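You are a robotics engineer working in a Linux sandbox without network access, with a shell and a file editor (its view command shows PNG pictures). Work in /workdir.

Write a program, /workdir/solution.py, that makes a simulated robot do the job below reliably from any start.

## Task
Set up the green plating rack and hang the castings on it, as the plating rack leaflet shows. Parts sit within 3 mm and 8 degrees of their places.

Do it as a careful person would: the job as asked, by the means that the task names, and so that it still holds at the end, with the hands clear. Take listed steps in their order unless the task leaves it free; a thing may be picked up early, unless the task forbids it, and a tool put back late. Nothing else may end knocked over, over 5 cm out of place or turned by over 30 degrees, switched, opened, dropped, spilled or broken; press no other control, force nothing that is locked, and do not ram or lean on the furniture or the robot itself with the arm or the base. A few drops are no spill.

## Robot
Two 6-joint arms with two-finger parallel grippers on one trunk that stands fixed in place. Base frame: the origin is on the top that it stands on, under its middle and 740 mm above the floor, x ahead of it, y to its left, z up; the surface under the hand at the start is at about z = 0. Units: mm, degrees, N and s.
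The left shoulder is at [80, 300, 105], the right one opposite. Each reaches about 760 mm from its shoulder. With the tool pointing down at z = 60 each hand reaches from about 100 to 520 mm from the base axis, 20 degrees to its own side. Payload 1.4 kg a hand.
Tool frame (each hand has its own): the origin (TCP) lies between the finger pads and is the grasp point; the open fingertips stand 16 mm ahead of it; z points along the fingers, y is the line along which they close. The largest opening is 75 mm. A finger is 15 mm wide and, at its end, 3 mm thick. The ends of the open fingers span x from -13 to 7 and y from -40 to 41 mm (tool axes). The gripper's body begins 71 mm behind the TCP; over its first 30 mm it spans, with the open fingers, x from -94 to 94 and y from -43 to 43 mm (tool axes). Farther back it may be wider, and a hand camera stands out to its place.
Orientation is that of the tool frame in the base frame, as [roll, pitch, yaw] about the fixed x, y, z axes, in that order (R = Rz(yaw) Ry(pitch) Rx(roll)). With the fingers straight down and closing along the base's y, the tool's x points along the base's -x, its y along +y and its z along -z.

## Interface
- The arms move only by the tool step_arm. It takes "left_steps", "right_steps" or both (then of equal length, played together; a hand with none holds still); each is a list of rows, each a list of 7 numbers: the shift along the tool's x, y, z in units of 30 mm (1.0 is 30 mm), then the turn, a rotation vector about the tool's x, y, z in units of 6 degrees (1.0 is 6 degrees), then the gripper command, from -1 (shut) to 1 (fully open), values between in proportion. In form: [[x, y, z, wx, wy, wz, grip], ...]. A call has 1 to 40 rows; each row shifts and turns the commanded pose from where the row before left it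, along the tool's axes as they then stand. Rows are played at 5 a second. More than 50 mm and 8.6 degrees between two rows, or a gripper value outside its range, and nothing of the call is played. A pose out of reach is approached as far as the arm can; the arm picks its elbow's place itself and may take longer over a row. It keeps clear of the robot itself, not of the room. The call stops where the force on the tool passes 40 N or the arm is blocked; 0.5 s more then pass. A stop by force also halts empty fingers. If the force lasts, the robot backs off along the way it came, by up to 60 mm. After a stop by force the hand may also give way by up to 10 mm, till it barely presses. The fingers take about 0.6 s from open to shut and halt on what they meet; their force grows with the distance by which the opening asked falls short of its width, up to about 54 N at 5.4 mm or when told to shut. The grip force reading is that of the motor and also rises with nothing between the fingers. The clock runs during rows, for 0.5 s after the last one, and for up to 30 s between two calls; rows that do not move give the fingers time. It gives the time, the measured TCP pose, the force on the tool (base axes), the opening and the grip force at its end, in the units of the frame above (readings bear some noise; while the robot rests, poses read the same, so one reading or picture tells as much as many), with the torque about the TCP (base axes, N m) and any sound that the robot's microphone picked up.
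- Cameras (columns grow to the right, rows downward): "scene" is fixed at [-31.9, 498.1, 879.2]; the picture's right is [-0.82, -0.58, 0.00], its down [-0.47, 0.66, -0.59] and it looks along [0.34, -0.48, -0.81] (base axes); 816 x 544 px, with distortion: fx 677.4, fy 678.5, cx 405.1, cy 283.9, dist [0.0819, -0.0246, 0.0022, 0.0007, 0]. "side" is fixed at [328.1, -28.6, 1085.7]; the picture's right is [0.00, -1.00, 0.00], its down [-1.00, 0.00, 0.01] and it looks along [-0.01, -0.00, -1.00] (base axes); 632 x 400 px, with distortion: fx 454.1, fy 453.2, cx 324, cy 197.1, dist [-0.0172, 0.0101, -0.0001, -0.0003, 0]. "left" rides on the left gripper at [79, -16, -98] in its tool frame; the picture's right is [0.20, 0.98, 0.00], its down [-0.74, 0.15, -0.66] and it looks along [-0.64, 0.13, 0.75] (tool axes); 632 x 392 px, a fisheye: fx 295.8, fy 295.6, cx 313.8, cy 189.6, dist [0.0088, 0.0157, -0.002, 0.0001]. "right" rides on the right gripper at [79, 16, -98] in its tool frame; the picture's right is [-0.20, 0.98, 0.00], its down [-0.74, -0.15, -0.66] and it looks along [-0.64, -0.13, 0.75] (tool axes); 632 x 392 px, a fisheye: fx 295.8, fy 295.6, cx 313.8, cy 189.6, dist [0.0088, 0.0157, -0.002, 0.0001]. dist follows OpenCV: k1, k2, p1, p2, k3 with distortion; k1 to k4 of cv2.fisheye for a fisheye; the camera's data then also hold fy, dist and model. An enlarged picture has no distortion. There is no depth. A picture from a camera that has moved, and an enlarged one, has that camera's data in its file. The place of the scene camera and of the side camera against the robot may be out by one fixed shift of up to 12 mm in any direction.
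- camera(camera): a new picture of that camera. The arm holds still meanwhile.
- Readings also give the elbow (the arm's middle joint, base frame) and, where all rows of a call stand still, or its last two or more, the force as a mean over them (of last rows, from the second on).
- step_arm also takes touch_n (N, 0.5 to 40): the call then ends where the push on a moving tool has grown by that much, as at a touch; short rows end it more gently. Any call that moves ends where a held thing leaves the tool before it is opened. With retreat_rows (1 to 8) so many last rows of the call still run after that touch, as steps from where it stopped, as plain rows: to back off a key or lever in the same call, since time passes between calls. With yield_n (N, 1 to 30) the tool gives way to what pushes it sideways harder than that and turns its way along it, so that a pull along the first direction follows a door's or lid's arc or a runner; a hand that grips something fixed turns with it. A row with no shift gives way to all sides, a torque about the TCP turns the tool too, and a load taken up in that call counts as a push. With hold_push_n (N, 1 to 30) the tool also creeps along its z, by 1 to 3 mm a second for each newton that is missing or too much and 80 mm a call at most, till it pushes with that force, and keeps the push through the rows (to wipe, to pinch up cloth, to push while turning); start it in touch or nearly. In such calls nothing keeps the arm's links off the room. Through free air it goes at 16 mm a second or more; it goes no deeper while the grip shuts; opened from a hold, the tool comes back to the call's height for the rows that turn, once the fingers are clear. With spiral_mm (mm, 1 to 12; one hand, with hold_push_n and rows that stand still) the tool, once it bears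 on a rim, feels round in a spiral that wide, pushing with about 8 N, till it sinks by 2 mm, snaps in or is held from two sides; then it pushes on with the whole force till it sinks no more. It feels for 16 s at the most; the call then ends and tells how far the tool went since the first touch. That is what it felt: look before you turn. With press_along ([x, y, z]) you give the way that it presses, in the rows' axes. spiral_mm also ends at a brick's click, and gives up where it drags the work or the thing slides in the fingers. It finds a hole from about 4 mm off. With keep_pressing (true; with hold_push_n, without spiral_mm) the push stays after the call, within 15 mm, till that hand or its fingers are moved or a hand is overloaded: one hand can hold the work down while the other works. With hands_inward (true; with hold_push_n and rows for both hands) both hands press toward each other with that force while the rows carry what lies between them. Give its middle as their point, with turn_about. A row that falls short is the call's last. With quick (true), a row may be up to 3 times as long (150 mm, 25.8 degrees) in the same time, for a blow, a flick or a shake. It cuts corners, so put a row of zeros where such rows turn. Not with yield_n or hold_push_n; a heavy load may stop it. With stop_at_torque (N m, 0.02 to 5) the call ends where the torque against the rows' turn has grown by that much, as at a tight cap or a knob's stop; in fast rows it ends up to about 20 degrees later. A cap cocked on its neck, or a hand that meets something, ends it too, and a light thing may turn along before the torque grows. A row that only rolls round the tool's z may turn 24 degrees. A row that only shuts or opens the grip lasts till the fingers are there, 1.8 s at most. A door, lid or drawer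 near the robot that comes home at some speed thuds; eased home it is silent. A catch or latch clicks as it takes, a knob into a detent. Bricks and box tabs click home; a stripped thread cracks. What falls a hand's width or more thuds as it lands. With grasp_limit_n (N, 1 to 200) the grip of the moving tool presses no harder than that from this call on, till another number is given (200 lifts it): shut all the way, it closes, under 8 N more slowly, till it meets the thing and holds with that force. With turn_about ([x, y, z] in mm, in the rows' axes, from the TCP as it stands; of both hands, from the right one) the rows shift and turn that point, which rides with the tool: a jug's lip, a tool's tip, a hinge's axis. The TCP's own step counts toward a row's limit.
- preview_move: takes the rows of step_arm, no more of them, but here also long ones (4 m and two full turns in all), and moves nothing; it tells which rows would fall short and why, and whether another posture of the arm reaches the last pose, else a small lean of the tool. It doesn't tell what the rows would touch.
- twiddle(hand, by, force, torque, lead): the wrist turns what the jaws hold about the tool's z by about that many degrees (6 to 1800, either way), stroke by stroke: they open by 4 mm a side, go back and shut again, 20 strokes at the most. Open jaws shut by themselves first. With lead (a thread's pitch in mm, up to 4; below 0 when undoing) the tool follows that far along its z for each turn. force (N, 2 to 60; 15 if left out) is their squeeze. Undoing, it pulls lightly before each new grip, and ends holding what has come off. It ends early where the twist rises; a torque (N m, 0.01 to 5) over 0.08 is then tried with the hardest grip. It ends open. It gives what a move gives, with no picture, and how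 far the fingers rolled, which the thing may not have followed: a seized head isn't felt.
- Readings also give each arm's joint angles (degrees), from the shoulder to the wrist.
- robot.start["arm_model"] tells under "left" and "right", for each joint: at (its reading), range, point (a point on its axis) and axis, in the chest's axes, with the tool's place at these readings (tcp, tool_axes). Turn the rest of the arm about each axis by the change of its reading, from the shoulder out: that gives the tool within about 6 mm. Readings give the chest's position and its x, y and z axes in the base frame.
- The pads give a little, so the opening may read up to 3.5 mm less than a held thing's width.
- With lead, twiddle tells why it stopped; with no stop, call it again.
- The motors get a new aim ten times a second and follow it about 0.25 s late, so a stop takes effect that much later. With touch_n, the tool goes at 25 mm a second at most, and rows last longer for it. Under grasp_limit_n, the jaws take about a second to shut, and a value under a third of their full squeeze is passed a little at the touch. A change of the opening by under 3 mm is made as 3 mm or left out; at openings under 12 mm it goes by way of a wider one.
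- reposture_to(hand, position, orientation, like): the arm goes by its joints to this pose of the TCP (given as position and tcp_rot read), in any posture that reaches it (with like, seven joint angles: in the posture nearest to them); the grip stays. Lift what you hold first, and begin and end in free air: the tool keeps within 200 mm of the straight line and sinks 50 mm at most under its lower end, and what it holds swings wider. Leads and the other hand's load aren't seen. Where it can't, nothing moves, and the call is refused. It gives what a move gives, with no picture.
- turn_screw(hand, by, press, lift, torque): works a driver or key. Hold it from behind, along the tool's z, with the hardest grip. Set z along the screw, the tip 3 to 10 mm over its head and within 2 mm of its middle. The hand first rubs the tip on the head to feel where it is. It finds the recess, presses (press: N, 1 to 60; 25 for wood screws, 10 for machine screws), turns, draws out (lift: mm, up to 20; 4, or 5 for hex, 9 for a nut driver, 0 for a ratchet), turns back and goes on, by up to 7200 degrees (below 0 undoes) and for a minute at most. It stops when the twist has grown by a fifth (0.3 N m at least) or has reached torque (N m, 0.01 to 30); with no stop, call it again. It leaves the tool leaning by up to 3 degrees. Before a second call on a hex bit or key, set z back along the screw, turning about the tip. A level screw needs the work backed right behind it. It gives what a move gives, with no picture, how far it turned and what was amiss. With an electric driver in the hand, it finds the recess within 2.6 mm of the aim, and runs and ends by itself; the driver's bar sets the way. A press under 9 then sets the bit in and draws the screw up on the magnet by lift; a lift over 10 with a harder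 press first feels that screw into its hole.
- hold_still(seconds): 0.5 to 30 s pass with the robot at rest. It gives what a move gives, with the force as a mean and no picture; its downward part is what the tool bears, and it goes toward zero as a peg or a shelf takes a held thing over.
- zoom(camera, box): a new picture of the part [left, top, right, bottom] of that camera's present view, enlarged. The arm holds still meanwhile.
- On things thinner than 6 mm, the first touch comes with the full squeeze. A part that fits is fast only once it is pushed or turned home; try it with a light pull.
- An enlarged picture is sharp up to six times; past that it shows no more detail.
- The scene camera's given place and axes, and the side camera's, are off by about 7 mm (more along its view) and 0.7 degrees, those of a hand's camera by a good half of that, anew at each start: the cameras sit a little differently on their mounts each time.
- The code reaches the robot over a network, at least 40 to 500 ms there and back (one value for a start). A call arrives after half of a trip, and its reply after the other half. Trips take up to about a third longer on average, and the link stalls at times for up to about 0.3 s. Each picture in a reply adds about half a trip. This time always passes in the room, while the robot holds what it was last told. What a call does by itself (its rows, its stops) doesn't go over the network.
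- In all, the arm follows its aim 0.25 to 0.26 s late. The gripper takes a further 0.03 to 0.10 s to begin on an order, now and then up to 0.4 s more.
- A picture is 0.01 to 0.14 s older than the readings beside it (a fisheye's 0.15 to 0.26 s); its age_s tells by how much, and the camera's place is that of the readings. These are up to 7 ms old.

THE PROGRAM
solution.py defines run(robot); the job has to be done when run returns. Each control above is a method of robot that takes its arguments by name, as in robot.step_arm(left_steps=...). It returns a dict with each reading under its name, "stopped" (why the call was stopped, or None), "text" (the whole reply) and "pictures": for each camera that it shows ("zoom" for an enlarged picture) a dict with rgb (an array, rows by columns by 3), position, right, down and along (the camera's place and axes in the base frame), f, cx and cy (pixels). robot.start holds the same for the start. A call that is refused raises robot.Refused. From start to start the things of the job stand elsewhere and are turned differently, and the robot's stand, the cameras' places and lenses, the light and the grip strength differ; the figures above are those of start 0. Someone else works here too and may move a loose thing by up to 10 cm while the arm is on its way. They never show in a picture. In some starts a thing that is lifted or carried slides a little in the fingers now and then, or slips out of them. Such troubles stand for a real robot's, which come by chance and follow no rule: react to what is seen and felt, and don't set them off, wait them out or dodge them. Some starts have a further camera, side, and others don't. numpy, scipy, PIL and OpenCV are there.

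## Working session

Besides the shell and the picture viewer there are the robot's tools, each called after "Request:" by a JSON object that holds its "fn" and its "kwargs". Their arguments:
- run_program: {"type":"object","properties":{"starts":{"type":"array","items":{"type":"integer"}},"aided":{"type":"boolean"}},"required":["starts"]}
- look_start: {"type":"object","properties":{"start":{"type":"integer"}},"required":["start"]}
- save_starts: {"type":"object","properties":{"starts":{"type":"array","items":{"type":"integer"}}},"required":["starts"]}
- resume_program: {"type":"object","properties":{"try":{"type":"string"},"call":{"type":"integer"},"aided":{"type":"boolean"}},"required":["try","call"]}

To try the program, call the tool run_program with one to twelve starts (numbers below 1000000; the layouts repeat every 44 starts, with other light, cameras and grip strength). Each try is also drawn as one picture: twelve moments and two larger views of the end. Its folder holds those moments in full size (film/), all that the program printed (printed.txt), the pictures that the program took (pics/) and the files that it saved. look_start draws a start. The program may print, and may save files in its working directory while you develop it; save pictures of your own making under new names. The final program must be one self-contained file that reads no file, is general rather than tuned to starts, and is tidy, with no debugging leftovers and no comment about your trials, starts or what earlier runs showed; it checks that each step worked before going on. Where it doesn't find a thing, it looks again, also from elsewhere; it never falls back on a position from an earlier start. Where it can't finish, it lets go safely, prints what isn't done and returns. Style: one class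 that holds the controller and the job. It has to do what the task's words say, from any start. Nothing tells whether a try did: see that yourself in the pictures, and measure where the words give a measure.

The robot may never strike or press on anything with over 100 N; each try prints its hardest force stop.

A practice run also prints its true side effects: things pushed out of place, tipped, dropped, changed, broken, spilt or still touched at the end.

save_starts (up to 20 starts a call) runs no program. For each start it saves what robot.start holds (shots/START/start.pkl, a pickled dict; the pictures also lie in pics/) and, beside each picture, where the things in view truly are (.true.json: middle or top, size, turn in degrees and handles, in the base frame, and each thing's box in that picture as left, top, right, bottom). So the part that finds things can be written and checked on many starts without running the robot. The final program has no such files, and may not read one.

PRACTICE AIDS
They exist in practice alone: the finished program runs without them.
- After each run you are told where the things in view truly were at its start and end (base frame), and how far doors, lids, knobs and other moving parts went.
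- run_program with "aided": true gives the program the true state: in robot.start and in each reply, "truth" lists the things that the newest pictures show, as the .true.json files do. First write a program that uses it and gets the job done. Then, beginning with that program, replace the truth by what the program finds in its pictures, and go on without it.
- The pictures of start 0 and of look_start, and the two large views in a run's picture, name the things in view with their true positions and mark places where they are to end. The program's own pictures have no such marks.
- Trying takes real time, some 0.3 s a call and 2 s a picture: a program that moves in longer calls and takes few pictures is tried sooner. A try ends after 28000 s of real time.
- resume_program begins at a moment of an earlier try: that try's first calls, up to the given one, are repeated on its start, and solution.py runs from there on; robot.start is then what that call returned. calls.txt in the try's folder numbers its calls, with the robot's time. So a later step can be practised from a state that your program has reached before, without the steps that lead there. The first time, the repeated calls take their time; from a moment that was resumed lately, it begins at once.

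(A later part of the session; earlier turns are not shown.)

Request:
{"fn": "run_program", "kwargs": {"starts": [3,5,1,6,8,9], "aided": true}}

```text
start 3: the program ran to its end; ended at 1976 s after 868 calls; force stops 0; side effects: none; picture: runs/026_start3/film.png
truly, at the start (base frame, mm): plating rack frame middle [330.0, 107.0, 108.0], turned -91.0 degrees; pronged bar middle [233.0, 267.0, 9.0], turned 1.0 degrees; pronged bar middle [328.0, 318.0, 9.0], turned 0.0 degrees; pronged bar middle [363.0, 376.0, 9.0], turned 7.0 degrees; cast ring middle [347.0, -239.0, 12.0], turned -121.0 degrees; cast ring middle [418.0, -107.0, 12.0], turned -85.0 degrees; cast ring middle [106.0, -70.0, 12.0], turned -178.0 degrees; cast ring middle [108.0, 48.0, 12.0], turned -13.0 degrees; cast medium hoop middle [246.0, -121.0, 20.0], turned -93.0 degrees; cast medium hoop middle [286.0, -123.0, 20.0], turned -93.0 degrees; cast medium hoop middle [326.0, -125.0, 20.0], turned -93.0 degrees; cast medium hoop middle [366.0, -127.0, 20.0], turned -93.0 degrees; cast large hoop middle [249.0, -65.0, 23.0], turned -93.0 degrees; cast large hoop middle [289.0, -67.0, 23.0], turned -93.0 degrees; cast large hoop middle [329.0, -69.0, 23.0], turned -93.0 degrees; cast large hoop middle [369.0, -71.0, 23.0], turned -93.0 degrees
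truly, at the end (base frame, mm): plating rack frame middle [331.0, 107.0, 108.0], turned -91.0 degrees; pronged bar middle [349.0, 107.0, 171.0], turned -91.0 degrees; pronged bar middle [304.0, 108.0, 121.0], turned -91.0 degrees; pronged bar middle [259.0, 109.0, 71.0], turned -91.0 degrees; cast ring middle [348.0, 81.0, 155.0], turned -91.0 degrees; cast ring middle [347.0, 29.0, 155.0], turned -91.0 degrees; cast ring middle [348.0, 134.0, 155.0], turned -90.0 degrees; cast ring middle [349.0, 186.0, 155.0], turned 90.0 degrees; cast medium hoop middle [302.0, 186.0, 101.0], turned -90.0 degrees; cast medium hoop middle [302.0, 134.0, 101.0], turned -91.0 degrees; cast medium hoop middle [302.0, 82.0, 101.0], turned -91.0 degrees; cast medium hoop middle [302.0, 30.0, 101.0], turned -91.0 degrees; cast large hoop middle [258.0, 186.0, 49.0], turned 97.0 degrees; cast large hoop middle [255.0, 30.0, 48.0], turned -99.0 degrees; cast large hoop middle [258.0, 135.0, 48.0], turned 92.0 degrees; cast large hoop middle [258.0, 83.0, 49.0], turned -115.0 degrees
b0.6/1 b0.8/1 b0.7/2 r1.3/1 r1.0/1 r1.6/3 r1.0/0 m1.6/0 m0.8/1 m0.9/1 m1.4/2 l1.1/10 l0.9/3 l1.0/2 l1.3/19 h1.4/3 h1.4/2

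start 5: the program ran to its end; ended at 1786 s after 1128 calls; force stops 0; side effects: none; picture: runs/026_start5/film.png
truly, at the start (base frame, mm): plating rack frame middle [367.0, 85.0, 108.0], turned -92.0 degrees; pronged bar middle [393.0, 256.0, 9.0], turned -175.0 degrees; pronged bar middle [263.0, 324.0, 9.0], turned 2.0 degrees; pronged bar middle [450.0, 404.0, 9.0], turned 174.0 degrees; cast ring middle [239.0, -228.0, 12.0], turned -157.0 degrees; cast ring middle [461.0, -271.0, 12.0], turned 84.0 degrees; cast ring middle [429.0, -308.0, 12.0], turned -90.0 degrees; cast ring middle [291.0, -256.0, 12.0], turned -158.0 degrees; cast medium hoop middle [301.0, -145.0, 20.0], turned -91.0 degrees; cast medium hoop middle [341.0, -146.0, 20.0], turned -91.0 degrees; cast medium hoop middle [381.0, -147.0, 20.0], turned -91.0 degrees; cast medium hoop middle [421.0, -148.0, 20.0], turned -91.0 degrees; cast large hoop middle [302.0, -89.0, 23.0], turned -91.0 degrees; cast large hoop middle [342.0, -90.0, 23.0], turned -91.0 degrees; cast large hoop middle [382.0, -91.0, 23.0], turned -91.0 degrees; cast large hoop middle [422.0, -92.0, 23.0], turned -91.0 degrees
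truly, at the end (base frame, mm): plating rack frame middle [367.0, 85.0, 108.0], turned -92.0 degrees; pronged bar middle [385.0, 84.0, 171.0], turned -92.0 degrees; pronged bar middle [295.0, 88.0, 71.0], turned -92.0 degrees; pronged bar middle [340.0, 86.0, 121.0], turned -92.0 degrees; cast ring middle [387.0, 161.0, 155.0], turned -92.0 degrees; cast ring middle [381.0, 5.0, 155.0], turned 87.0 degrees; cast ring middle [383.0, 57.0, 155.0], turned -92.0 degrees; cast ring middle [385.0, 109.0, 155.0], turned -92.0 degrees; cast medium hoop middle [342.0, 164.0, 101.0], turned -91.0 degrees; cast medium hoop middle [340.0, 112.0, 101.0], turned -92.0 degrees; cast medium hoop middle [338.0, 60.0, 101.0], turned -92.0 degrees; cast medium hoop middle [338.0, 9.0, 101.0], turned -93.0 degrees; cast large hoop middle [295.0, 166.0, 49.0], turned -55.0 degrees; cast large hoop middle [293.0, 114.0, 48.0], turned -92.0 degrees; cast large hoop middle [453.0, -174.0, 11.0], turned -92.0 degrees; cast large hoop middle [290.0, 10.0, 48.0], turned -91.0 degrees
b0.7/1 b0.3/1 b0.8/1 r1.7/2 r1.2/2 r1.5/0 r1.1/1 m1.4/1 m0.8/2 m0.6/2 m1.7/5 l1.3/2 l1.2/2 l1.4/1 l- h1.4/3 h1.4/2

start 1: the program ran to its end; ended at 1390 s after 608 calls; force stops 0; side effects: none; picture: runs/026_start1/film.png
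truly, at the start (base frame, mm): plating rack frame middle [357.0, 56.0, 108.0], turned -92.0 degrees; pronged bar middle [350.0, 214.0, 9.0], turned 0.0 degrees; pronged bar middle [399.0, 303.0, 9.0], turned 11.0 degrees; pronged bar middle [416.0, 377.0, 9.0], turned 178.0 degrees; cast ring middle [161.0, 54.0, 12.0], turned -50.0 degrees; cast ring middle [223.0, -71.0, 12.0], turned -62.0 degrees; cast ring middle [167.0, -28.0, 12.0], turned 166.0 degrees; cast ring middle [92.0, -121.0, 12.0], turned -67.0 degrees; cast medium hoop middle [290.0, -227.0, 20.0], turned -91.0 degrees; cast medium hoop middle [330.0, -228.0, 20.0], turned -91.0 degrees; cast medium hoop middle [370.0, -229.0, 20.0], turned -91.0 degrees; cast medium hoop middle [410.0, -230.0, 20.0], turned -91.0 degrees; cast large hoop middle [292.0, -171.0, 23.0], turned -91.0 degrees; cast large hoop middle [332.0, -172.0, 23.0], turned -91.0 degrees; cast large hoop middle [372.0, -173.0, 23.0], turned -91.0 degrees; cast large hoop middle [412.0, -174.0, 23.0], turned -91.0 degrees
truly, at the end (base frame, mm): plating rack frame middle [357.0, 56.0, 108.0], turned -92.0 degrees; pronged bar middle [331.0, 57.0, 121.0], turned -92.0 degrees; pronged bar middle [286.0, 59.0, 71.0], turned -92.0 degrees; pronged bar middle [376.0, 57.0, 171.0], turned -92.0 degrees; cast ring middle [371.0, -21.0, 155.0], turned 89.0 degrees; cast ring middle [374.0, 31.0, 155.0], turned -98.0 degrees; cast ring middle [375.0, 83.0, 155.0], turned 88.0 degrees; cast ring middle [377.0, 134.0, 155.0], turned 88.0 degrees; cast medium hoop middle [332.0, 135.0, 101.0], turned -92.0 degrees; cast medium hoop middle [331.0, 83.0, 101.0], turned -92.0 degrees; cast medium hoop middle [328.0, 31.0, 101.0],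 turned -93.0 degrees; cast medium hoop middle [327.0, -21.0, 101.0], turned -93.0 degrees; cast large hoop middle [287.0, 137.0, 48.0], turned -90.0 degrees; cast large hoop middle [282.0, -19.0, 48.0], turned -93.0 degrees; cast large hoop middle [286.0, 86.0, 49.0], turned -93.0 degrees; cast large hoop middle [284.0, 33.0, 48.0], turned -92.0 degrees
b0.8/1 b1.1/1 b1.1/2 r0.7/2 r0.9/3 r1.6/4 r0.9/2 m0.2/2 m0.4/1 m0.7/1 m0.6/0 l0.6/2 l0.4/1 l1.1/0 l0.9/1 h1.9/2 h1.6/3

start 6: the program ran to its end; ended at 1356 s after 642 calls; force stops 0; side effects: none; picture: runs/026_start6/film.png
truly, at the start (base frame, mm): plating rack frame middle [390.0, 90.0, 108.0], turned -90.0 degrees; pronged bar middle [379.0, 252.0, 9.0], turned 0.0 degrees; pronged bar middle [363.0, 362.0, 9.0], turned 0.0 degrees; pronged bar middle [320.0, 304.0, 9.0], turned 2.0 degrees; cast ring middle [453.0, -151.0, 12.0], turned 83.0 degrees; cast ring middle [171.0, 29.0, 12.0], turned -8.0 degrees; cast ring middle [446.0, -272.0, 12.0], turned -62.0 degrees; cast ring middle [406.0, -313.0, 12.0], turned -71.0 degrees; cast medium hoop middle [290.0, -147.0, 20.0], turned -90.0 degrees; cast medium hoop middle [330.0, -147.0, 20.0], turned -90.0 degrees; cast medium hoop middle [370.0, -147.0, 20.0], turned -90.0 degrees; cast medium hoop middle [410.0, -147.0, 20.0], turned -90.0 degrees; cast large hoop middle [290.0, -91.0, 23.0], turned -90.0 degrees; cast large hoop middle [330.0, -91.0, 23.0], turned -90.0 degrees; cast large hoop middle [370.0, -91.0, 23.0], turned -90.0 degrees; cast large hoop middle [410.0, -91.0, 23.0], turned -90.0 degrees
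truly, at the end (base frame, mm): plating rack frame middle [390.0, 90.0, 108.0], turned -90.0 degrees; pronged bar middle [364.0, 91.0, 121.0], turned -90.0 degrees; pronged bar middle [319.0, 91.0, 71.0], turned -90.0 degrees; pronged bar middle [409.0, 91.0, 171.0], turned -90.0 degrees; cast ring middle [408.0, 13.0, 155.0], turned 89.0 degrees; cast ring middle [407.0, 169.0, 155.0], turned 90.0 degrees; cast ring middle [407.0, 65.0, 155.0], turned -88.0 degrees; cast ring middle [407.0, 117.0, 155.0], turned -89.0 degrees; cast medium hoop middle [363.0, 169.0, 102.0], turned -89.0 degrees; cast medium hoop middle [362.0, 117.0, 101.0], turned -90.0 degrees; cast medium hoop middle [361.0, 65.0, 101.0], turned -89.0 degrees; cast medium hoop middle [363.0, 13.0, 102.0], turned -90.0 degrees; cast large hoop middle [317.0, 168.0, 48.0], turned -86.0 degrees; cast large hoop middle [317.0, 13.0, 48.0], turned -91.0 degrees; cast large hoop middle [316.0, 116.0, 48.0], turned -90.0 degrees; cast large hoop middle [316.0, 65.0, 49.0], turned -90.0 degrees
b1.0/1 b0.9/1 b1.2/1 r0.8/2 r0.5/2 r0.3/2 r1.3/3 m1.0/0 m0.5/1 m0.5/2 m0.7/2 l0.7/1 l1.0/4 l0.3/1 l1.1/2 h1.9/3 h1.6/3

start 8: the program ran to its end; ended at 771 s after 357 calls; force stops 0; side effects: none; picture: runs/026_start8/film.png
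truly, at the start (base frame, mm): plating rack frame middle [317.0, 92.0, 108.0], turned -92.0 degrees; pronged bar middle [293.0, 255.0, 9.0], turned 1.0 degrees; pronged bar middle [330.0, 316.0, 9.0], turned -2.0 degrees; pronged bar middle [276.0, 420.0, 9.0], turned 3.0 degrees; cast ring middle [415.0, -324.0, 12.0], turned 6.0 degrees; cast ring middle [312.0, -290.0, 12.0], turned -78.0 degrees; cast ring middle [204.0, -144.0, 12.0], turned 9.0 degrees; cast ring middle [139.0, -192.0, 12.0], turned 98.0 degrees; cast medium hoop middle [260.0, -164.0, 20.0], turned -89.0 degrees; cast medium hoop middle [300.0, -163.0, 20.0], turned -89.0 degrees; cast medium hoop middle [340.0, -162.0, 20.0], turned -89.0 degrees; cast medium hoop middle [380.0, -161.0, 20.0], turned -89.0 degrees; cast large hoop middle [259.0, -108.0, 23.0], turned -89.0 degrees; cast large hoop middle [299.0, -107.0, 23.0], turned -89.0 degrees; cast large hoop middle [339.0, -106.0, 23.0], turned -89.0 degrees; cast large hoop middle [379.0, -105.0, 23.0], turned -89.0 degrees
truly, at the end (base frame, mm): plating rack frame middle [317.0, 92.0, 108.0], turned -92.0 degrees; pronged bar middle [336.0, 92.0, 171.0], turned -92.0 degrees; pronged bar middle [246.0, 96.0, 71.0], turned -92.0 degrees; pronged bar middle [291.0, 94.0, 121.0], turned -92.0 degrees; cast ring middle [332.0, 67.0, 155.0], turned 88.0 degrees; cast ring middle [335.0, 118.0, 155.0], turned -92.0 degrees; cast ring middle [337.0, 170.0, 155.0], turned 88.0 degrees; cast ring middle [329.0, 14.0, 155.0], turned -93.0 degrees; cast medium hoop middle [260.0, -164.0, 20.0], turned -89.0 degrees; cast medium hoop middle [300.0, -163.0, 20.0], turned -89.0 degrees; cast medium hoop middle [340.0, -162.0, 20.0],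 turned -89.0 degrees; cast medium hoop middle [380.0, -161.0, 20.0], turned -89.0 degrees; cast large hoop middle [259.0, -108.0, 23.0], turned -89.0 degrees; cast large hoop middle [299.0, -107.0, 23.0], turned -89.0 degrees; cast large hoop middle [339.0, -106.0, 23.0], turned -89.0 degrees; cast large hoop middle [379.0, -105.0, 23.0], turned -89.0 degrees
                                              ^^^^^^^^^^^^^^^^^^^^^^^^
KeyError: 'enough'

b1.1/2 b0.8/1 b0.5/1 r0.6/2 r1.2/1 r1.2/1 r1.3/2 m- m- m- m- l- l- l- l- h- h-

start 9: the program ran to its end; ended at 1728 s after 795 calls; force stops 0; side effects: none; picture: runs/026_start9/film.png
truly, at the start (base frame, mm): plating rack frame middle [390.0, 90.0, 108.0], turned -90.0 degrees; pronged bar middle [350.0, 264.0, 9.0], turned 0.0 degrees; pronged bar middle [348.0, 323.0, 9.0], turned -3.0 degrees; pronged bar middle [317.0, 397.0, 9.0], turned -8.0 degrees; cast ring middle [102.0, -18.0, 12.0], turned 17.0 degrees; cast ring middle [154.0, -232.0, 12.0], turned 14.0 degrees; cast ring middle [100.0, -59.0, 12.0], turned 5.0 degrees; cast ring middle [481.0, -277.0, 4.0], turned 30.0 degrees; cast medium hoop middle [306.0, -208.0, 20.0], turned -81.0 degrees; cast medium hoop middle [346.0, -202.0, 20.0], turned -81.0 degrees; cast medium hoop middle [386.0, -196.0, 20.0], turned -81.0 degrees; cast medium hoop middle [425.0, -190.0, 20.0], turned -81.0 degrees; cast large hoop middle [298.0, -152.0, 23.0], turned -81.0 degrees; cast large hoop middle [338.0, -146.0, 23.0], turned -81.0 degrees; cast large hoop middle [377.0, -141.0, 23.0], turned -81.0 degrees; cast large hoop middle [417.0, -135.0, 23.0], turned -81.0 degrees
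truly, at the end (base frame, mm): plating rack frame middle [390.0, 90.0, 108.0], turned -90.0 degrees; pronged bar middle [319.0, 91.0, 71.0], turned -90.0 degrees; pronged bar middle [364.0, 90.0, 121.0], turned -90.0 degrees; pronged bar middle [409.0, 90.0, 171.0], turned -90.0 degrees; cast ring middle [406.0, 116.0, 155.0], turned -89.0 degrees; cast ring middle [407.0, 12.0, 155.0], turned 89.0 degrees; cast ring middle [408.0, 64.0, 155.0], turned -89.0 degrees; cast ring middle [406.0, 168.0, 155.0], turned -91.0 degrees; cast medium hoop middle [362.0, 12.0, 101.0], turned -91.0 degrees; cast medium hoop middle [362.0, 168.0, 101.0], turned -90.0 degrees; cast medium hoop middle [363.0, 116.0, 101.0], turned -90.0 degrees; cast medium hoop middle [362.0, 64.0, 101.0], turned -90.0 degrees; cast large hoop middle [317.0, 65.0, 49.0], turned -89.0 degrees; cast large hoop middle [318.0, 169.0, 48.0], turned -86.0 degrees; cast large hoop middle [317.0, 13.0, 48.0], turned -91.0 degrees; cast large hoop middle [317.0, 116.0, 48.0], turned -89.0 degrees
b1.0/1 b1.0/1 b0.1/2 r0.5/3 r1.2/1 r1.2/2 r0.4/0 m0.6/5 m0.7/3 m0.6/3 m0.4/3 l1.1/4 l0.9/1 l0.5/3 l1.0/1 h1.4/4 h1.4/2
```

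```bash
cd /workdir && cp -r src old/src_026 && for s in 3 5 8; do echo "== $s"; ./sm.sh 26.$s 150 3500; done
```

```text
== 3
[115] -> left [232 279 9.] via (([170., -120., 9.]), 0) 22.5; [129] TOUCH 5.7 [-1.6 .1 -5.7 0 -.3 -.1]; [377] shift_casting medium; [474] -> right [375 -68 23.] via (([440., -160., 18.]), 30) 10.7; [487] TOUCH -1.9 [-.7 .8 1.8 0 .1 -.]; [518] shift_casting large; [533] shift_casting large; [547] shift_casting large; [555] the fingers missed the large; [557] shift_casting large; [565] the fingers missed the large; [567] shift_casting large; [574] the fingers missed the large; [576] shift_casting large; [583] the fingers missed the large; [585] shift_casting large; [603] shift_casting large; [619] shift_casting large; [636] shift_casting large; [644] the fingers missed the large; [650] shift_casting large; [666] shift_casting large; [684] shift_casting large; [706] shift_casting large; [706] no room to put the large right; [706] shift_casting large; [706] no room to put the large right; [706] shift_casting large; [706] no room to put the large right; [713] -> left [175 197 7.] via (([260., 280., 6.]), 120) 22.8; [727] TOUCH .3 [0 -.1 -.3 -.2 .2 .1]; [758] turn_hook hook; [771] -> left [65 90 6.] via (([170., -40., 6.]), 60) 23.5; [785] TOUCH 3.7 [-.6 .1 -3.7 -.2 0 .]; [817] !! RACK MOVED [331.0, 107.0, 108.0] -91.0 0; [818] BLOCKED [1 -.6 6.8 -.9 -1.1 .]; [828] BLOCKED [0 -1.1 6.2 -.9 -1.2 -.4]; [835] BLOCKED [1.8 -1.8 7.9 -1.3 -1.7 .2]; [848] turn_hook hook; [868] not done: a large is not quite in its place; [868] not done: a large is not quite in its place; 

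== 5
[62] -> left [257 339 9.] via (([170., -80., 9.]), -60) 5.1; [77] TOUCH 8.4 [2.2 .3 -8.1 -.1 0 .]; [105] -> left [441 403 9.] via (([170., -120., 9.]), -60) 7.7; [119] TOUCH 5.2 [0 .4 -5.3 0 .3 .]; [147] -> left [393 253 9.] via (([305., -320., 9.]), -120) 18.7; [159] text ['left : row 30 (row 30:  the other arm; short by 4.0 mm and .0)']; [165] TOUCH 2.1 [-1.7 -.3 -1.3 0 -.4 .]; [182] -> left [487 322 9.] via (([260., 240., 9.]), -60) 13.7; [196] TOUCH 4.1 [-.1 .3 -4.2 -.1 .2 .1]; [271] BLOCKED [-14.1 1.5 -10.3 1 2.7 -1.5] T[-16.5 1 -1 -1]; [501] -> right [350 -84 23.] via (([260., -40., 18.]), 150) 7.0; [513] TOUCH .6 [.5 -.7 -.8 0 .1 .2]; [539] -> right [391 -83 23.] via (([485., -160., 18.]), 0) 11.7; [553] TOUCH -2.1 [.7 .9 1.9 -.1 0 .2]; [558] the large is not where it was; [695] the large is not where it was; [720] the large is not where it was; [864] no large can be taken; [868] shift_casting large; [887] shift_casting large; [1037] turn_hook hook; [1049] BLOCKED [-.9 .5 3 -.4 -.2 .1]; [1053] -> right [144 86 6.] via (([170., 160., 6.]), 150) 9.6; [1068] TOUCH 2.6 [-.7 .5 -2.6 0 .1 -.]; [1096] BLOCKED [1.1 -.7 4.7 .3 -.7 -.3]; [1108] turn_hook hook; [1128] not done: a large is missing from the rack; 

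== 8
[115] -> left [293 273 9.] via (([305., 360., 9.]), 120) 11.3; [129] TOUCH 6.8 [3.7 .4 -5.9 0 .3 -.3]; [243] the ring is not where it was; [258] text ['left : row 13 (row 13:  the other arm; short by 6.0 mm and .0)']; [273] text ['left : row 16 (row 16:  the other arm; short by 8.0 mm and .0)']; [288] text ['left : row 11 (row 11:  the other arm; short by 5.0 mm and .0)']; [299] -> left [150 -190 12.] via (([170., -200., 12.]), 60) 13.1; [314] TOUCH 11.3 [-4.9 .2 -10.2 0 -.1 .1]; [354] text ["left : row 8 (row 8:  the robot's body; short by 5.0 mm and .0)"]; [357] no clear way for the left arm; [357] no clear way for the left arm; [357] no clear way for the left arm; [357] no clear way for the left arm; [357] no clear way for the left arm; [357] no clear way for the left arm; [357] no clear way for the left arm; [357] no clear way for the left arm; [357] no clear way for the left arm; [357] no clear way for the left arm;  if D.bad>MAXBAD or sum(len(a.bumps) for a in s.arms)>2: raise KeyError('enough'); KeyError: 'enough'; 
```

```bash
cd /workdir && cat src/p5.py
```

```text
    # ------------------------------------------------------------ planning

    def way_in(self, kind, tool, on_rack):
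        """The tool's poses, from far to near, by which it comes to `tool`."""
        if on_rack:
            high = THREADING.get(kind)
            shifts = [(-42, 0, high + 5), (-21, 0, high), (-2, 0, high)] if high else [(-8, 0, 33), (0, 0, 26)]
            shifts = np.array(shifts) @ self.rack.pose[:3, :3].T
        else:
            shifts = np.outer([45, 25, 9], unit(UP - tool[:3, 1] * tool[2, 1]))
        return [frame(*shift) @ tool for shift in shifts] + [tool]

    def best_reach(self, arm, kind, pose, grasp, on_rack, ignored=None):
        """The best tool pose for a grasp on a part at `pose`, with its cost; None if there is no room or reach."""
        others = self.robot_balls([])
        offsets = self.errors[arm.part][:6]
        tools = pose @ LIKENESSES[kind] @ grasp.pose
        q = angles_for(arm.side, tools) - offsets
        costs = 5 * abs(np.arcsin(np.clip(tools[:, 2, 1], -1, 1))) + norm(q[:, 4:] / [70, 120], axis=1)
        costs += max(0, -arm.side * pose[1, 3] - 100) / 60
        costs[(leeway(q) < .5) | (tools[:, 2, 2] > .1)] = np.inf
        best = None
        for tool, cost in sorted(zip(tools, costs), key=lambda pair: pair[1]):
            if cost >= (best.cost if best else np.inf):
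                break
            poses = self.way_in(kind, tool, on_rack)[::-1] + [tool @ frame(z=-BACK_OFF)] * on_rack
            path = angles_for(arm.side, np.array(poses))
            path += self.solve(arm, tool) - path[0]
            spare, room, doubtful = leeway(path).min(), 2.5, False
            if spare < 1:
                continue
            cramped = arm.body_room - min(self.body_gap(arm, angles) for angles in path[[0, -1]])
            cost += max(0, 9 - spare) / 3 + max(0, 65 - path[0, 2]) / 8 + max(0, cramped + 20) / 8
            if cramped > 25 or best and cost >= best.cost:
                continue
            for at, angles in zip(poses, path):
                balls = self.body_balls(arm, angles, at, grasp.width + SPARE_OPENING[on_rack])
                room = self.gap(balls, others, [ignored], room)
                doubtful |= self.clutter_gap(balls, True) < 0
                if room < -1.5 and (on_rack or room < -7 or self.gap(balls * [1, 1, 1, .8], others, [ignored], 0.) < -1.5):
                    break
            else:
                if on_rack and kind in RADIUS:  # it may sit deeper in the fingers than planned
                    deeper = frame(*self.rack.pose[:3, :3] @ [3, 0, 5]) @ tool
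                    cost += 2 - 2 * gap_to(SHAPES['frame'], self.rack.pose, self.body_balls(arm, path[0], deeper, grasp.width + 4), 1.)
                cost += (2.5 - room) / 2 + 4 * doubtful + TIGHT * ((room < 0 or spare < 3 or cramped > 0) + 1. * (room < -1.5))
                if not best or cost < best.cost:
                    best = Bag(tool=tool, cost=cost)
        return best

    def best_turn(self, seat, yaw):
        """The best arm and grasp for turning a hook that stands in its socket by `yaw` off its heading."""
        options = []
        for arm, grasp in itertools.product(self.arms, TURNING_GRASPS):
            reaches = list(itertools.takewhile(bool, (
                self.best_reach(arm, 'hook', self.rack.pose @ seat.pose @ frame(rz=angle), grasp, True, seat.thing)
                for angle in (yaw, yaw / 2, 0))))
            if len(reaches) == 3:
                options.append(Bag(arm=arm, grasp=grasp, cost=grasp.cost + max(reach.cost for reach in reaches)))
        return cheapest(options)

    def best_seating(self, arm, seat, grasp):
        """How a part held so goes into its seat.  A hook may go in askew if it can be turned afterwards."""
        for yaw in sorted(range(-120, 121, 10), key=abs) if seat.kind == 'hook' else [0]:
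            reach = self.best_reach(arm, seat.kind, self.rack.pose @ seat.aim @ frame(rz=yaw), grasp, True, arm.held)
            if reach and (yaw == 0 or self.best_turn(seat, yaw)):
                reach.cost += abs(yaw) / 30 + 2 * (yaw != 0)
                return reach
        return None

    def free_places(self, thing):
        """Poses on the bare table at which a part could be set down, nearest first."""
        balls, others = SHAPES[thing.kind].balls, np.vstack([MAST] + [link_balls(chain(arm.side, arm.q))[:1] for arm in self.arms])
        rests = resting(thing.kind)
        now = 1 if thing.kind == 'hook' else int(np.argmax([rest[2, :3] @ thing.pose[2, :3] for rest in rests]))
        spots = np.mgrid[170:490:45., -400:410:40.].reshape(2, -1).T
        for spot in sorted(spots, key=lambda spot: norm(spot - thing.pose[:2, 3])):
            for number, yaw in itertools.product({0, now}, range(0, 360, 30)):
                pose = frame(*spot, rz=yaw) @ rests[number]
                around = np.c_[apply(pose, balls[:, :3])[:, :2], np.full((len(balls), 2), 20)]
                if self.open_table[map_cells(around)].all() and self.gap(around, others, [thing], 0.) >= 0:
                    yield pose

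    def tries_with(self, arm, grasp, pose):
        return sum(.5 + (tried.arm is arm and tried.grasp is grasp) for tried in self.tries if norm(tried.at - pose[:3, 3]) < 15)

    def plan(self, seat):
        """Which part to take for a seat, with which arm and grasp, and where to set it down first if need be."""
        kind = seat.kind
        finals = [(arm, grasp, reach.cost) for arm, grasp in itertools.product(self.arms, GRASPS[kind])
                  if (reach := self.best_seating(arm, seat, grasp))]

        def picks(thing, pose, choices):
            return [Bag(arm=arm, grasp=grasp, thing=thing, via=None,
                        cost=cost + grasp.cost + reach.cost + pose[0, 3] / 100 + 4 * self.tries_with(arm, grasp, pose))
                    for arm, grasp, cost in choices if (reach := self.best_reach(arm, kind, pose, grasp, False, thing))]

        options = [pick for thing in self.loose(kind) for pick in picks(thing, thing.pose, finals)]
        if not finals or any(pick.cost < TIGHT for pick in options):
            return cheapest(options)
        for thing in self.loose(kind):
            shifts = itertools.product(self.arms, SHIFTING_GRASPS[kind], [0])
            firsts = sorted(picks(thing, thing.pose, shifts), key=lambda pick: pick.cost)[:16]
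            found = 0
            for pose in self.free_places(thing) if firsts else ():
                first, down = next(((pick, reach) for pick in firsts if (
                    reach := self.best_reach(pick.arm, kind, pose, pick.grasp, False, thing))), (None, None))
                if first:
                    second = cheapest(picks(thing, pose, finals))
                    onward = second.cost if second else 4 * TIGHT - min(150, norm((pose - thing.pose)[:3, 3])) / 20
                    options.append(Bag(**{**vars(first), 'via': pose, 'cost': (first.cost + down.cost) / 2 + onward}))
                    found += (onward < TIGHT) + bool(second) / 2
                if found > 15:
                    break
            if any(pick.cost < .7 * TIGHT for pick in options):
                break
        return cheapest(options)

    # ------------------------------------------------------------ taking and placing

    def sight_part(self, arm, thing, near, first):
        """Measures a part anew, around the point `near`, with a hand's camera; tells whether it is still there."""
        shape, is_bar, doubt = CLOSE_UPS[thing.kind], thing.kind == 'bar', 4. if first else 1.5
        points = apply(thing.pose, shape.balls[:, :3])
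        view = self.look_at(arm.name, points[norm(points - near, axis=1) < 75], (5 + 4 * doubt) * (1 + is_bar), 3)
        hidden, ray = self.masked_for(view, thing), unit(near - view.pose[:3, 3])
        turns = {'bar': [.4, .4, doubt / 2], 'hook': [1, 1, 2 * doubt]}.get(thing.kind, [.2] * 3)
        guesses = [frame(*depth * doubt * ray) @ thing.pose for depth in (0, -2, 2)]
        found = likeliest((best_fit(view, shape, guesses[:count], sigmas, hidden) for count, sigmas in (
            (1, [doubt, doubt, doubt / 2, *turns]), (3, [2 * doubt, 2 * doubt, doubt, 1, 1, 2 * doubt]))), shape.colour)
        if not found or (abs((found.pose - thing.pose)[:3, 3]) > np.multiply(doubt, [4.5, 4.5, 3.5])).any() \
                or first and is_bar and not bar_ends_show(view, found.pose, hidden):
            return False
        in_hand = inv(self.tool_pose(arm)) @ found.pose
        if first:
            self.correct_arm(arm, apply(found.pose @ inv(thing.pose), near), near)
        thing.pose = self.tool_pose(arm) @ in_hand
        return True

    @staticmethod
    def holds_well(arm):
        return -3.5 < arm.opening - arm.width < 2

    def sight_held(self, arm, view=None):
        """Measures how the part lies between the fingers, allowing for its having tipped there."""
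        kind, tool = arm.held.kind, self.tool_pose(arm)
        if not self.holds_well(arm):
            raise Setback(f'the {arm.name} hand has lost the {kind}')
        points = apply(arm.hold, SHAPES[kind].balls[:, :3])
        view = view or self.look_at(arm.name, apply(tool, points[points[:, 0] > -45]), 10, 3)
        self.carry_along()
        hidden = self.masked_for(view, arm.held)

        def tipped(tip, turns):
            guess = frame(z=12, ry=tip) @ frame(z=-12) @ arm.hold
            return fit(view, CLOSE_UPS[kind], tool @ guess, spread([2.5, .5, 2.5, *turns], inv(guess) @ frame(z=12)), hidden)

        askew = 3 if kind in RADIUS else .5
        ways = [(0, [.15] * 3)] * (kind in RADIUS) + [(tip, [askew, 5, askew]) for tip in sorted(range(-75, 76, 15), key=abs)]
        found = likeliest(itertools.starmap(tipped, ways), SHAPES[kind].colour)
        if not found:
            raise Setback(f'the {kind} has shifted in the {arm.name} hand')
        arm.hold = inv(tool) @ found.pose
        self.carry_along()
        return found

    def watch(self, arm, thing, tool):
        """Stands the idle arm where its camera will see from the side a part that `arm` brings to the rack."""
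        idle, goal, shape = self.other(arm), self.solve(arm, tool), SHAPES[thing.kind]
        if arm.held:
            thing.pose = tool @ arm.hold
        middle = thing.pose[:3, 3]
        busy_ray = unit(middle - (tool @ arm.mount)[:3, 3])
        others = self.room_for(arm, tool)

        def promise(q):
            camera = self.tool_pose(idle, q) @ idle.mount
            seen = apply(inv(camera), middle)
            framed = seen[2] > 0 and (abs(seen[:2] / seen[2] - [0, -.2]) < [.6, .25]).all()
            return framed * norm(np.cross(busy_ray, unit(middle - camera[:3, 3])))

        def merit(q):
            posed = self.tool_pose(idle, q)
            balls = self.body_balls(idle, q, posed, idle.opening)
            if balls[:, 2].min() < 95 or self.gap(balls, others, [thing], 20., True) < 20:
                return -1.
            view = Bag(name=idle.name, rgb=np.zeros((200, 200)), f=500., centre=np.zeros(2), pose=posed @ idle.mount)
            view.centre = 100 - project(view, middle)
            view.hidden = self.robot_mask(view, [(idle, q, posed), (arm, goal, tool)])
            shown, whole = (len(outline(view, shape, thing.pose, hidden)[0])
                            for hidden in (self.masked_for(view, thing), 0 * view.hidden))
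            return promise(q) * shown / max(1, whole)

        best, best_merit = idle.q, merit(idle.q) if promise(idle.q) else 0.
        if best_merit < .18:
            around = np.random.default_rng(0).uniform([-35, -3, -25, -35, -35, -100], [35, 45, 25, 3, 35, 100], (3000, 6))
            postures = (q for q in PARKED + [self.idle_swing(idle) + 12 * idle.side, 0, 0, 0, 0, 0] + around
                        if promise(q) > .5)
            merits = ((q, value) for q in postures if (value := merit(q)) >= 0)
            best = max([(best, best_merit + .05), *itertools.islice(merits, 20)], key=lambda pair: pair[1])[0]
        self.carry_along()
        if best is not idle.q:
            self.travel(idle, best)

    def sight_at_rack(self, arm, thing, free=False):
        """Measures a part against the rack: across its line of sight with this hand, and along it with the other."""
        shape = CLOSE_UPS[thing.kind]
        self.carry_along()
        try:
            side_view = self.sight_rack(self.other(arm), thing.pose[:3, 3])
            side_pose = inv(self.rack.pose) @ side_view.pose
        except Setback:
            side_view = None
        view = self.sight_rack(arm)
        expected = thing.pose
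        if arm.held:
            found = self.sight_held(arm, view)
        else:
            ways = [[1.5] * 3 + [.15] * 3] * (thing.kind in RADIUS) + [[far] * 3 + SEAT_PLAY[thing.kind] for far in (1.5, 5)]
            found = likeliest((fit(view, shape, thing.pose, spread(way), self.masked_for(view, thing)) for way in ways),
                              shape.colour)
        if not found:
            return False
        if thing.kind in RADIUS and not free:  # it may have tipped on its prong, so its size tells little
            ray = unit((found.pose - view.pose)[:3, 3])
            found.pose = frame(*ray * (ray @ (expected - found.pose)[:3, 3])) @ found.pose
        if side_view:
            side_view.pose = self.rack.pose @ side_pose
            side_view.hidden = self.robot_mask(side_view)
            found = self.refit(side_view, shape, thing, found, view)
        thing.on_rack = inv(self.rack.pose) @ found.pose
        if arm.held:
            arm.hold = inv(self.tool_pose(arm)) @ found.pose
        self.carry_along()
        return True

    def refit(self, view, shape, thing, found, first_view):
        """Improves a fit, chiefly along the line of sight of the view that it came from."""
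        camera = apply(inv(found.pose), first_view.pose[:3, 3])
        spot = np.array([0, 60 * np.sign(camera[1]) * (thing.kind == 'bar'), 0])
        ray = unit(spot - camera)
        turns = [.15] * 3 if thing.kind in RADIUS else [.4 * play for play in SEAT_PLAY[thing.kind]]
        cov = found.cov + spread([.35] * 3 + turns, frame(*spot))
        cov[:3, :3] += 3 ** 2 * np.outer(ray, ray)
        better = fit(view, shape, found.pose, cov, self.masked_for(view, thing), (7, 5, 4, 3, 3))
        return better if better.score > GOOD_SCORE[shape.colour] else found

    def pick(self, arm, thing, grasp):
        """Closes a hand on a part, looking at it twice on the way."""
        on_rack = thing.seat is not None
        reach = self.best_reach(arm, thing.kind, thing.pose, grasp, on_rack, thing)
        if not reach:
            raise Setback(f'no room to take the {thing.kind}')
        self.make_way(arm, reach.tool)
        self.get_in_step(arm, afresh=True)
        grip = inv(thing.pose) @ reach.tool
        self.travel(arm, self.solve(arm, self.way_in(thing.kind, reach.tool, on_rack)[0]), grasp.width + SPARE_OPENING[on_rack])
        arm.way_out = [self.tool_pose(arm)]
< truncated lines 259-302 >
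...          self.settle(arm, raised, frame(*raised[:3, 3]), [4, 3, 2.5, 5, 5, 5], False)
        if poses:
            self.glide(arm, poses, 10., free=False)

    def touch_down(self, arm, target):
        """Lowers the tool through `target` until it stays behind its command; gives how high above it that is."""
        for height in (2, -3, -8, -13):
            self.glide(arm, [frame(z=height) @ target], 3., free=False)
            reached = self.tool_pose(arm)[2, 3] - target[2, 3]
            if reached > height + 3:
                break
        return reached

    def set_down(self, arm, places):
        """Sets the held part on the table, at the handiest of these places; one that has tipped is swung down."""
        thing, places = arm.held, list(places)
        for hold in [arm.hold, arm.first_hold] + [inv(grasp.pose) for grasp in GRASPS[thing.kind] if thing.kind in RADIUS]:
            grasp = Bag(pose=inv(hold), width=arm.width)
            reaches = (self.best_reach(arm, thing.kind, pose, grasp, False, thing) for pose in places)
            if reach := cheapest(itertools.islice(filter(None, reaches), 15)):
                break
        else:
            raise Setback(f'no room to set the {thing.kind} down')
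        target, tip = reach.tool, twist(arm.hold @ inv(hold)) * (thing.kind not in RADIUS)
        lowest = min(SHAPES[thing.kind].balls[:, :3], key=lambda point: apply(target @ arm.hold, point)[2])
        ends = [apply(target @ frame(*share * tip) @ hold, lowest) for share in np.linspace(1, 0, 6)]
        swing = [frame(*ends[-1] - end) @ target for end in ends if ends[-1][2] - end[2] > 10] + [frame(z=10) @ target]
        self.make_way(arm, target)
        self.travel(arm, self.solve(arm, frame(z=25 / len(swing)) @ swing[0]))
        arm.way_out = [frame(z=35) @ target]
        self.glide(arm, swing, free=False)
        self.settle(arm, swing[-1], frame(*(swing[-1] @ hold)[:3, 3]), [5, 5, 8, 1.5, 1.5, 5], False)
        if self.touch_down(arm, target) > 12:
            self.open_table[map_cells(apply(target @ hold, SHAPES[thing.kind].balls[:, :3]))] = False
            raise Setback(f'something is in the way of the {thing.kind}')
        self.in_doubt |= hold is not arm.hold
        arm.hold = hold
        self.let_go(arm)
        thing.pose = frame(*(thing.pose - target @ hold)[:2, 3]) @ target @ hold
        self.set_aside.append((thing.kind, thing.pose))

    def bring(self, arm, place, tolerance=None, about=np.eye(4), look=False, pace=6., free=True):
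        """Brings the held part to a pose in the rack's frame, with a fresh look if asked; tells whether it got there."""
        self.glide(arm, [self.rack.pose @ place @ inv(arm.hold)], pace, free)
        if norm(self.held_miss(arm, place, inv(arm.hold))[:3]) > 7:
            return False
        if look:
            self.sight_at_rack(arm, arm.held, free)
        if not tolerance:
            return True
        point = self.rack.pose @ frame(*(place @ about)[:3, 3])
        self.settle(arm, self.rack.pose @ place @ inv(arm.hold), point, tolerance, free)
        return (abs(self.held_miss(arm, place, about)) < np.add(tolerance, 1.3)).all()

    def held_miss(self, arm, place, about=np.eye(4)):
        """How far the held part's point `about` is from where it would be at `place`, in the rack's axes."""
        point = self.rack.pose @ frame(*(place @ about)[:3, 3])
        return twist(inv(point) @ self.tool_pose(arm) @ arm.hold @ inv(self.rack.pose @ place) @ point)

    def lay_bar(self, arm, place):
        """Dips the bar's near end into its pocket, slides it to the pocket's end wall, and lowers the far end."""
        end = np.sign(inv(arm.hold)[1, 3])
        corner = frame(0, end * 115.5, -9)

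        def tilted(along, up, tilt):
            return place @ corner @ frame(0, end * along, up, rx=-end * tilt) @ inv(corner)

        return (self.bring(arm, tilted(-5.5, 23, 3), look=True)
                and self.bring(arm, tilted(-5.5, 18.5, 3), [.6, 2, 1.8, .8, 2, .5], corner)
                and self.bring(arm, tilted(-5, 9, 3), [.8, 3, 2.5, .8, 2, .4], frame(y=-end * 60), free=False)
                and self.bring(arm, tilted(2, 8, 3), pace=3., free=False)
                and self.bring(arm, tilted(1.5, 0, 0), pace=3., look=True, free=False)
                and abs(self.held_miss(arm, place)[2:4]) @ [1, 2] < 9)

    def hang_casting(self, arm, place):
        """Threads the casting over the prong's lip and lowers it on to the prong."""
        high = THREADING[arm.held.kind]
        if not (self.bring(arm, frame(-21, 0, high) @ place, [4, 1.8, 1.8, 4, 3, 3])
                and self.bring(arm, frame(-2, 0, high) @ place, [2, 2, 3, 4, 2.5, 2], look=True)):
            return False
        self.bring(arm, frame(-.3, .5, 5) @ place, [.6, 1.2, 2, 4, 2.5, 2], look=True, pace=3., free=False)
        if self.held_miss(arm, place)[0] > -5:
            self.bring(arm, frame(-.3, .5, 1.3) @ place, [1, 1.5, 1.3, 4, 2.5, 2], pace=3., free=False)
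        return (abs(self.held_miss(arm, place)[:3]) < [5, 4, 4]).all()

    def plant_hook(self, arm, place):
        """Lowers the hook's stem into the socket, aiming anew whenever it lands on the rim."""
        tip = frame(z=-24)
        dips = (self.bring(arm, frame(z=20.5) @ place, [.5, .5, 2, 1, 1, 3], tip, look=True)
                and self.bring(arm, frame(z=9) @ place, [1, 1, 3, 1, 1, 3], tip, pace=3., free=False) for _ in range(4))
        return (self.bring(arm, frame(z=26) @ place, [1, 1, 3, 1, 1, 3], tip, look=True) and any(dips)
                and self.bring(arm, frame(z=-1) @ place, pace=3., look=True, free=False)
                and (abs(self.held_miss(arm, place)) < [3, 3, 6, 7, 7, 15]).all())

    def seat_part(self, arm, seat):
        """Carries the held part to its seat, puts it in and lets go."""
        thing = arm.held
        put = {'bar': self.lay_bar, 'hook': self.plant_hook}.get(seat.kind, self.hang_casting)
        for _ in range(5):
            reach = self.best_seating(arm, seat, Bag(pose=inv(arm.hold), width=arm.width))
            if not reach:
                break
            place = inv(self.rack.pose) @ reach.tool @ arm.hold
            way = self.way_in(seat.kind, reach.tool, True)
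            self.make_way(arm, reach.tool)
            self.travel(arm, self.solve(arm, way[0]))
            self.watch(arm, thing, way[-2])
            self.sight_held(arm, self.sight_rack(arm))
            target = self.rack.pose @ place @ inv(arm.hold)
            if abs(twist(inv(reach.tool) @ target)).max() > 7:
                continue
            arm.way_out = self.way_in(seat.kind, target, True)[-2::-1]
            if put(arm, place):
                thing.seat, seat.thing, thing.on_rack = seat, thing, place
                self.let_go(arm)
                return
            self.back_out(arm)
        raise Setback(f'the {seat.kind} does not go into its seat')

    def seat_miss(self, seat):
        """How far, in mm and in degrees, a seat's part was last seen from its place."""
        off = inv(seat.pose) @ seat.thing.on_rack
        angle = np.degrees(np.arccos(min(1, abs(off[0, 0])))) if seat.kind in RADIUS else norm(twist(off)[3:])
        return norm(off[:3, 3]), angle

    def inspect(self, arm, seat):
        """Checks with the hands' cameras that a part has stayed in its seat."""
        if not self.sight_at_rack(arm, seat.thing):
            self.forget(seat.thing)
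            raise Setback(f'the {seat.kind} has not stayed in its seat')
        if seat.kind in RADIUS:
            seat.thing.on_rack = seat.pose

    def remeasure(self, thing, views):
        """The pose of a part on the rack that suits all these views best.  A casting may be anywhere on its prong."""
        shape, masks = SHAPES[thing.kind], [self.masked_for(view, thing) for view in views]
        guesses, results = [thing.on_rack], []
        if thing.kind in RADIUS:
            guesses = [thing.seat.pose @ frame(x, .6, rz=yaw) for x in np.linspace(-6, 6, 9) for yaw in (0, -14, 14)]
        for guess in guesses:
            known = Bag(pose=self.rack.pose @ guess, cov=spread([1, .6, .3, *SEAT_PLAY[thing.kind]]))
            hits = count = 0
            for view, hidden in zip(views, masks):
                found = fit(view, shape, known.pose, known.cov, hidden, (5, 4, 3, 3), known.pose)
                known = found if found.count > 25 and found.score > GOOD_SCORE[shape.colour] else known
                hits, count = hits + found.score * found.count, count + found.count
            results.append(Bag(pose=known.pose, score=hits / (count + 10), count=count))
        return max(results, key=lambda found: found.score)

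    def review(self):
        """Measures all that is on the rack with the fixed cameras, which see best how far along its prong a casting is."""
        self.park(self.arms[0], 75)
        self.park(self.arms[1])
        views = [view for name in self.fixed if (view := self.gauged_view(name))]
        for thing in [seat.thing for seat in self.seats if seat.thing]:
            found = self.remeasure(thing, views)
            if found.score > (.55 if SHAPES[thing.kind].colour == 'silver' else .3):
                thing.on_rack = inv(self.rack.pose) @ found.pose
            elif found.count > 40:
                print(f'a {thing.kind} has left its seat')
                self.forget(thing)
        self.carry_along()

    def turn_hook(self, seat):
        """Takes a hook that stands in its socket by the collar, and turns its curl to the back."""
        yaw = heading(seat.thing.on_rack)
        turn = self.best_turn(seat, yaw)
        if not turn:
            raise Setback('no room to turn the hook')
        arm = turn.arm
        self.pick(arm, seat.thing, turn.grasp)
        tool = self.tool_pose(arm)
        axis = frame(*(tool @ arm.hold)[:3, 3])
        yaw = heading(inv(self.rack.pose) @ tool @ arm.hold)
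        self.glide(arm, [axis @ frame(rz=-angle) @ inv(axis) @ tool for angle in np.linspace(0, yaw, 8)[1:]], 10., free=False)
        self.bring(arm, frame(z=-.5) @ seat.pose, [2, 2, 1.5, 3, 3, 1.2], free=False)
        self.let_go(arm)
        self.inspect(arm, seat)

    def take_hold(self, seat):
        """Closes the handier hand on a part that is on the rack, and gives that arm."""
        choice = cheapest([Bag(arm=arm, grasp=grasp, cost=grasp.cost + reach.cost)
                           for arm, grasp in itertools.product(self.arms, GRASPS[seat.kind])
                           if (reach := self.best_reach(arm, seat.kind, seat.thing.pose, grasp, True, seat.thing))])
        if not choice:
            raise Setback(f'no room to put the {seat.kind} right')
        self.pick(choice.arm, seat.thing, choice.grasp)
        return choice.arm

    def shift_casting(self, seat):
        """Moves a casting along its prong, and turns it square."""
        arm = self.take_hold(seat)
        self.bring(arm, frame(z=4) @ seat.thing.on_rack, pace=3., free=False)
        self.bring(arm, frame(0, .5, 4) @ seat.aim, [.5, 1.2, 2, 4, 1.5, 1.5], pace=3.)
        self.bring(arm, frame(0, .5, 1.3) @ seat.aim, [1, 1.5, 1.3, 4, 2.5, 2], pace=3., free=False)
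        self.let_go(arm)
        self.inspect(arm, seat)

    def take_out(self, seat):
        """Takes a part that does not sit well off the rack again."""
        arm = self.take_hold(seat)
        arm.held.seat = seat.thing = None
        arm.way_out = self.way_in(seat.kind, self.tool_pose(arm), True)[-2::-1]
        self.back_out(arm)
        self.sight_held(arm)

    # ------------------------------------------------------------ the job

    def is_done(self, seat, limits=(2.2, 5.5)):
        return bool(seat.thing) and (np.array(self.seat_miss(seat)) < limits).all()

    def needs_work(self, seat):
        blocked = seat.base and not seat.base.thing or any(other.thing and other.base is seat for other in self.seats)
        return not self.is_done(seat) and not blocked and seat.attempts < ATTEMPTS

    def fetch(self, seat):
        """Takes up a part for a seat, or moves one to where it can be taken up the right way."""
        plan = not self.in_doubt and self.plan(seat)
        if not plan:
            self.survey()
            plan = self.plan(seat)
        if not plan:
            seat.attempts += 3
            raise Setback(f'no {seat.kind} can be taken')
        self.tries.append(Bag(kind=seat.kind, arm=plan.arm, grasp=plan.grasp, at=plan.thing.pose[:3, 3]))
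        self.pick(plan.arm, plan.thing, plan.grasp)
        self.lift(plan.arm)
        if plan.via is not None:
            self.set_down(plan.arm, [plan.via])

    def work_on(self, seat):
        if any(arm.held for arm in self.arms):
            raise Setback('a hand is not free')
        if seat.thing:
            {'bar': self.take_out, 'hook': self.turn_hook}.get(seat.kind, self.shift_casting)(seat)
        else:
            self.fetch(seat)
        for arm in self.arms:
            if arm.held:
                self.seat_part(arm, seat)
                self.inspect(arm, seat)

    def free_hand(self, arm):
        """Brings a hand clear and empty."""
        if arm.held and arm.held.seat:
            self.let_go(arm)
        if arm.held and not self.holds_well(arm):
            self.forget(arm.held)
            arm.held = None
            self.set_grip(arm, arm.width + SPARE_OPENING[True])
        self.back_out(arm)
        if arm.held:
            self.set_down(arm, self.free_places(arm.held))

    def attempt(self, step, *arguments, tries=1):
        """Runs a step, again after a setback if there are tries left, and tells whether it came through."""
        for _ in range(tries):
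            try:
                step(*arguments)
                return True
            except (Setback, self.robot.Refused) as setback:
                print(setback)
        return False

    def complete(self, seats):
        """Works on these seats, and checks them, till none needs any more."""
        while any(self.needs_work(seat) for seat in seats):
            for seat in seats:
                while self.needs_work(seat):
                    seat.attempts += 1
                    if not self.attempt(self.work_on, seat):
                        self.recover()
            self.attempt(self.review, tries=2)

    def recover(self):
        self.in_doubt = True
        for arm in self.arms:
            self.attempt(self.free_hand, arm, tries=4)

    def run(self):
        for arm in self.arms:
            self.attempt(self.raise_arm, arm)
        if self.attempt(self.get_ready, tries=3):
            for step in range(len(PARTS)):
                self.complete([seat for seat in self.seats if seat.kind in PARTS[:step + 1]])
        for seat in self.seats:
            if not self.is_done(seat, (3, 8)):
                print(f'not done: a {seat.kind} is', 'not quite in its place' if seat.thing else 'missing from the rack')


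def run(robot):
    PlatingRackJob(robot).run()
```

```bash
cd /workdir && sed -n 257,304p src/p5.py
```

```text
        self.travel(arm, self.solve(arm, self.way_in(thing.kind, reach.tool, on_rack)[0]), grasp.width + SPARE_OPENING[on_rack])
        arm.way_out = [self.tool_pose(arm)]
        for first, part in ((True, slice(1, -1)), (False, slice(-1, None))):
            if on_rack:
                self.sight_rack(arm)
            elif not self.sight_part(arm, thing, reach.tool[:3, 3], first):
                self.empty_places.append(thing.pose[:3, 3])
                self.forget(thing)
                raise Setback(f'the {thing.kind} is not where it was')
            self.glide(arm, self.way_in(thing.kind, thing.pose @ grip, on_rack)[part], 7.)
        target = thing.pose @ grip
        if norm((self.tool_pose(arm) - target)[:3, 3]) > 6:
            self.in_doubt = True
            raise Setback(f'something is in the way to the {thing.kind}')
        self.settle(arm, target, target @ frame(z=12), [1.2, 1.8, 1.2, 2.5, 3, 2.5])
        hold = inv(self.tool_pose(arm)) @ thing.pose
        self.set_grip(arm, 0)
        arm.held, arm.width = thing, grasp.width
        arm.hold = arm.first_hold = frame(*(hold - inv(grip))[:3] @ grip[:, 3] * [1, 0, 1]) @ inv(grip)
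        if not self.holds_well(arm):
            raise Setback(f'the fingers missed the {thing.kind}')

    def lift(self, arm):
        tool = self.tool_pose(arm)
        heights = [height for height in (20, 45) if leeway(self.solve(arm, frame(z=height) @ tool)) > 0]
        self.glide(arm, [frame(z=max(heights, default=10)) @ tool], 10., free=False)
        arm.way_out = []
        if arm.held.kind not in RADIUS or not self.holds_well(arm):
            self.sight_held(arm)

    def let_go(self, arm):
        self.carry_along()
        thing, arm.held = arm.held, None
        thing.on_rack = inv(self.rack.pose) @ thing.pose
        self.set_grip(arm, arm.width + SPARE_OPENING[bool(thing.seat)])
        arm.way_out = [self.tool_pose(arm) @ frame(z=-BACK_OFF)]
        self.back_out(arm)

    def back_out(self, arm):
        """Leaves the way it came.  A held part is first raised on the spot, so that it catches on nothing."""
        poses, arm.way_out = [pose for pose in arm.way_out if leeway(self.solve(arm, pose)) > 0], []
        if poses and arm.held:
            tool = self.tool_pose(arm)
            raised = frame(z=max(0, (poses.pop(0) - tool)[2, 3])) @ tool
            self.glide(arm, [raised], 5., free=False)
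            self.settle(arm, raised, frame(*raised[:3, 3]), [4, 3, 2.5, 5, 5, 5], False)
        if poses:
            self.glide(arm, poses, 10., free=False)
```

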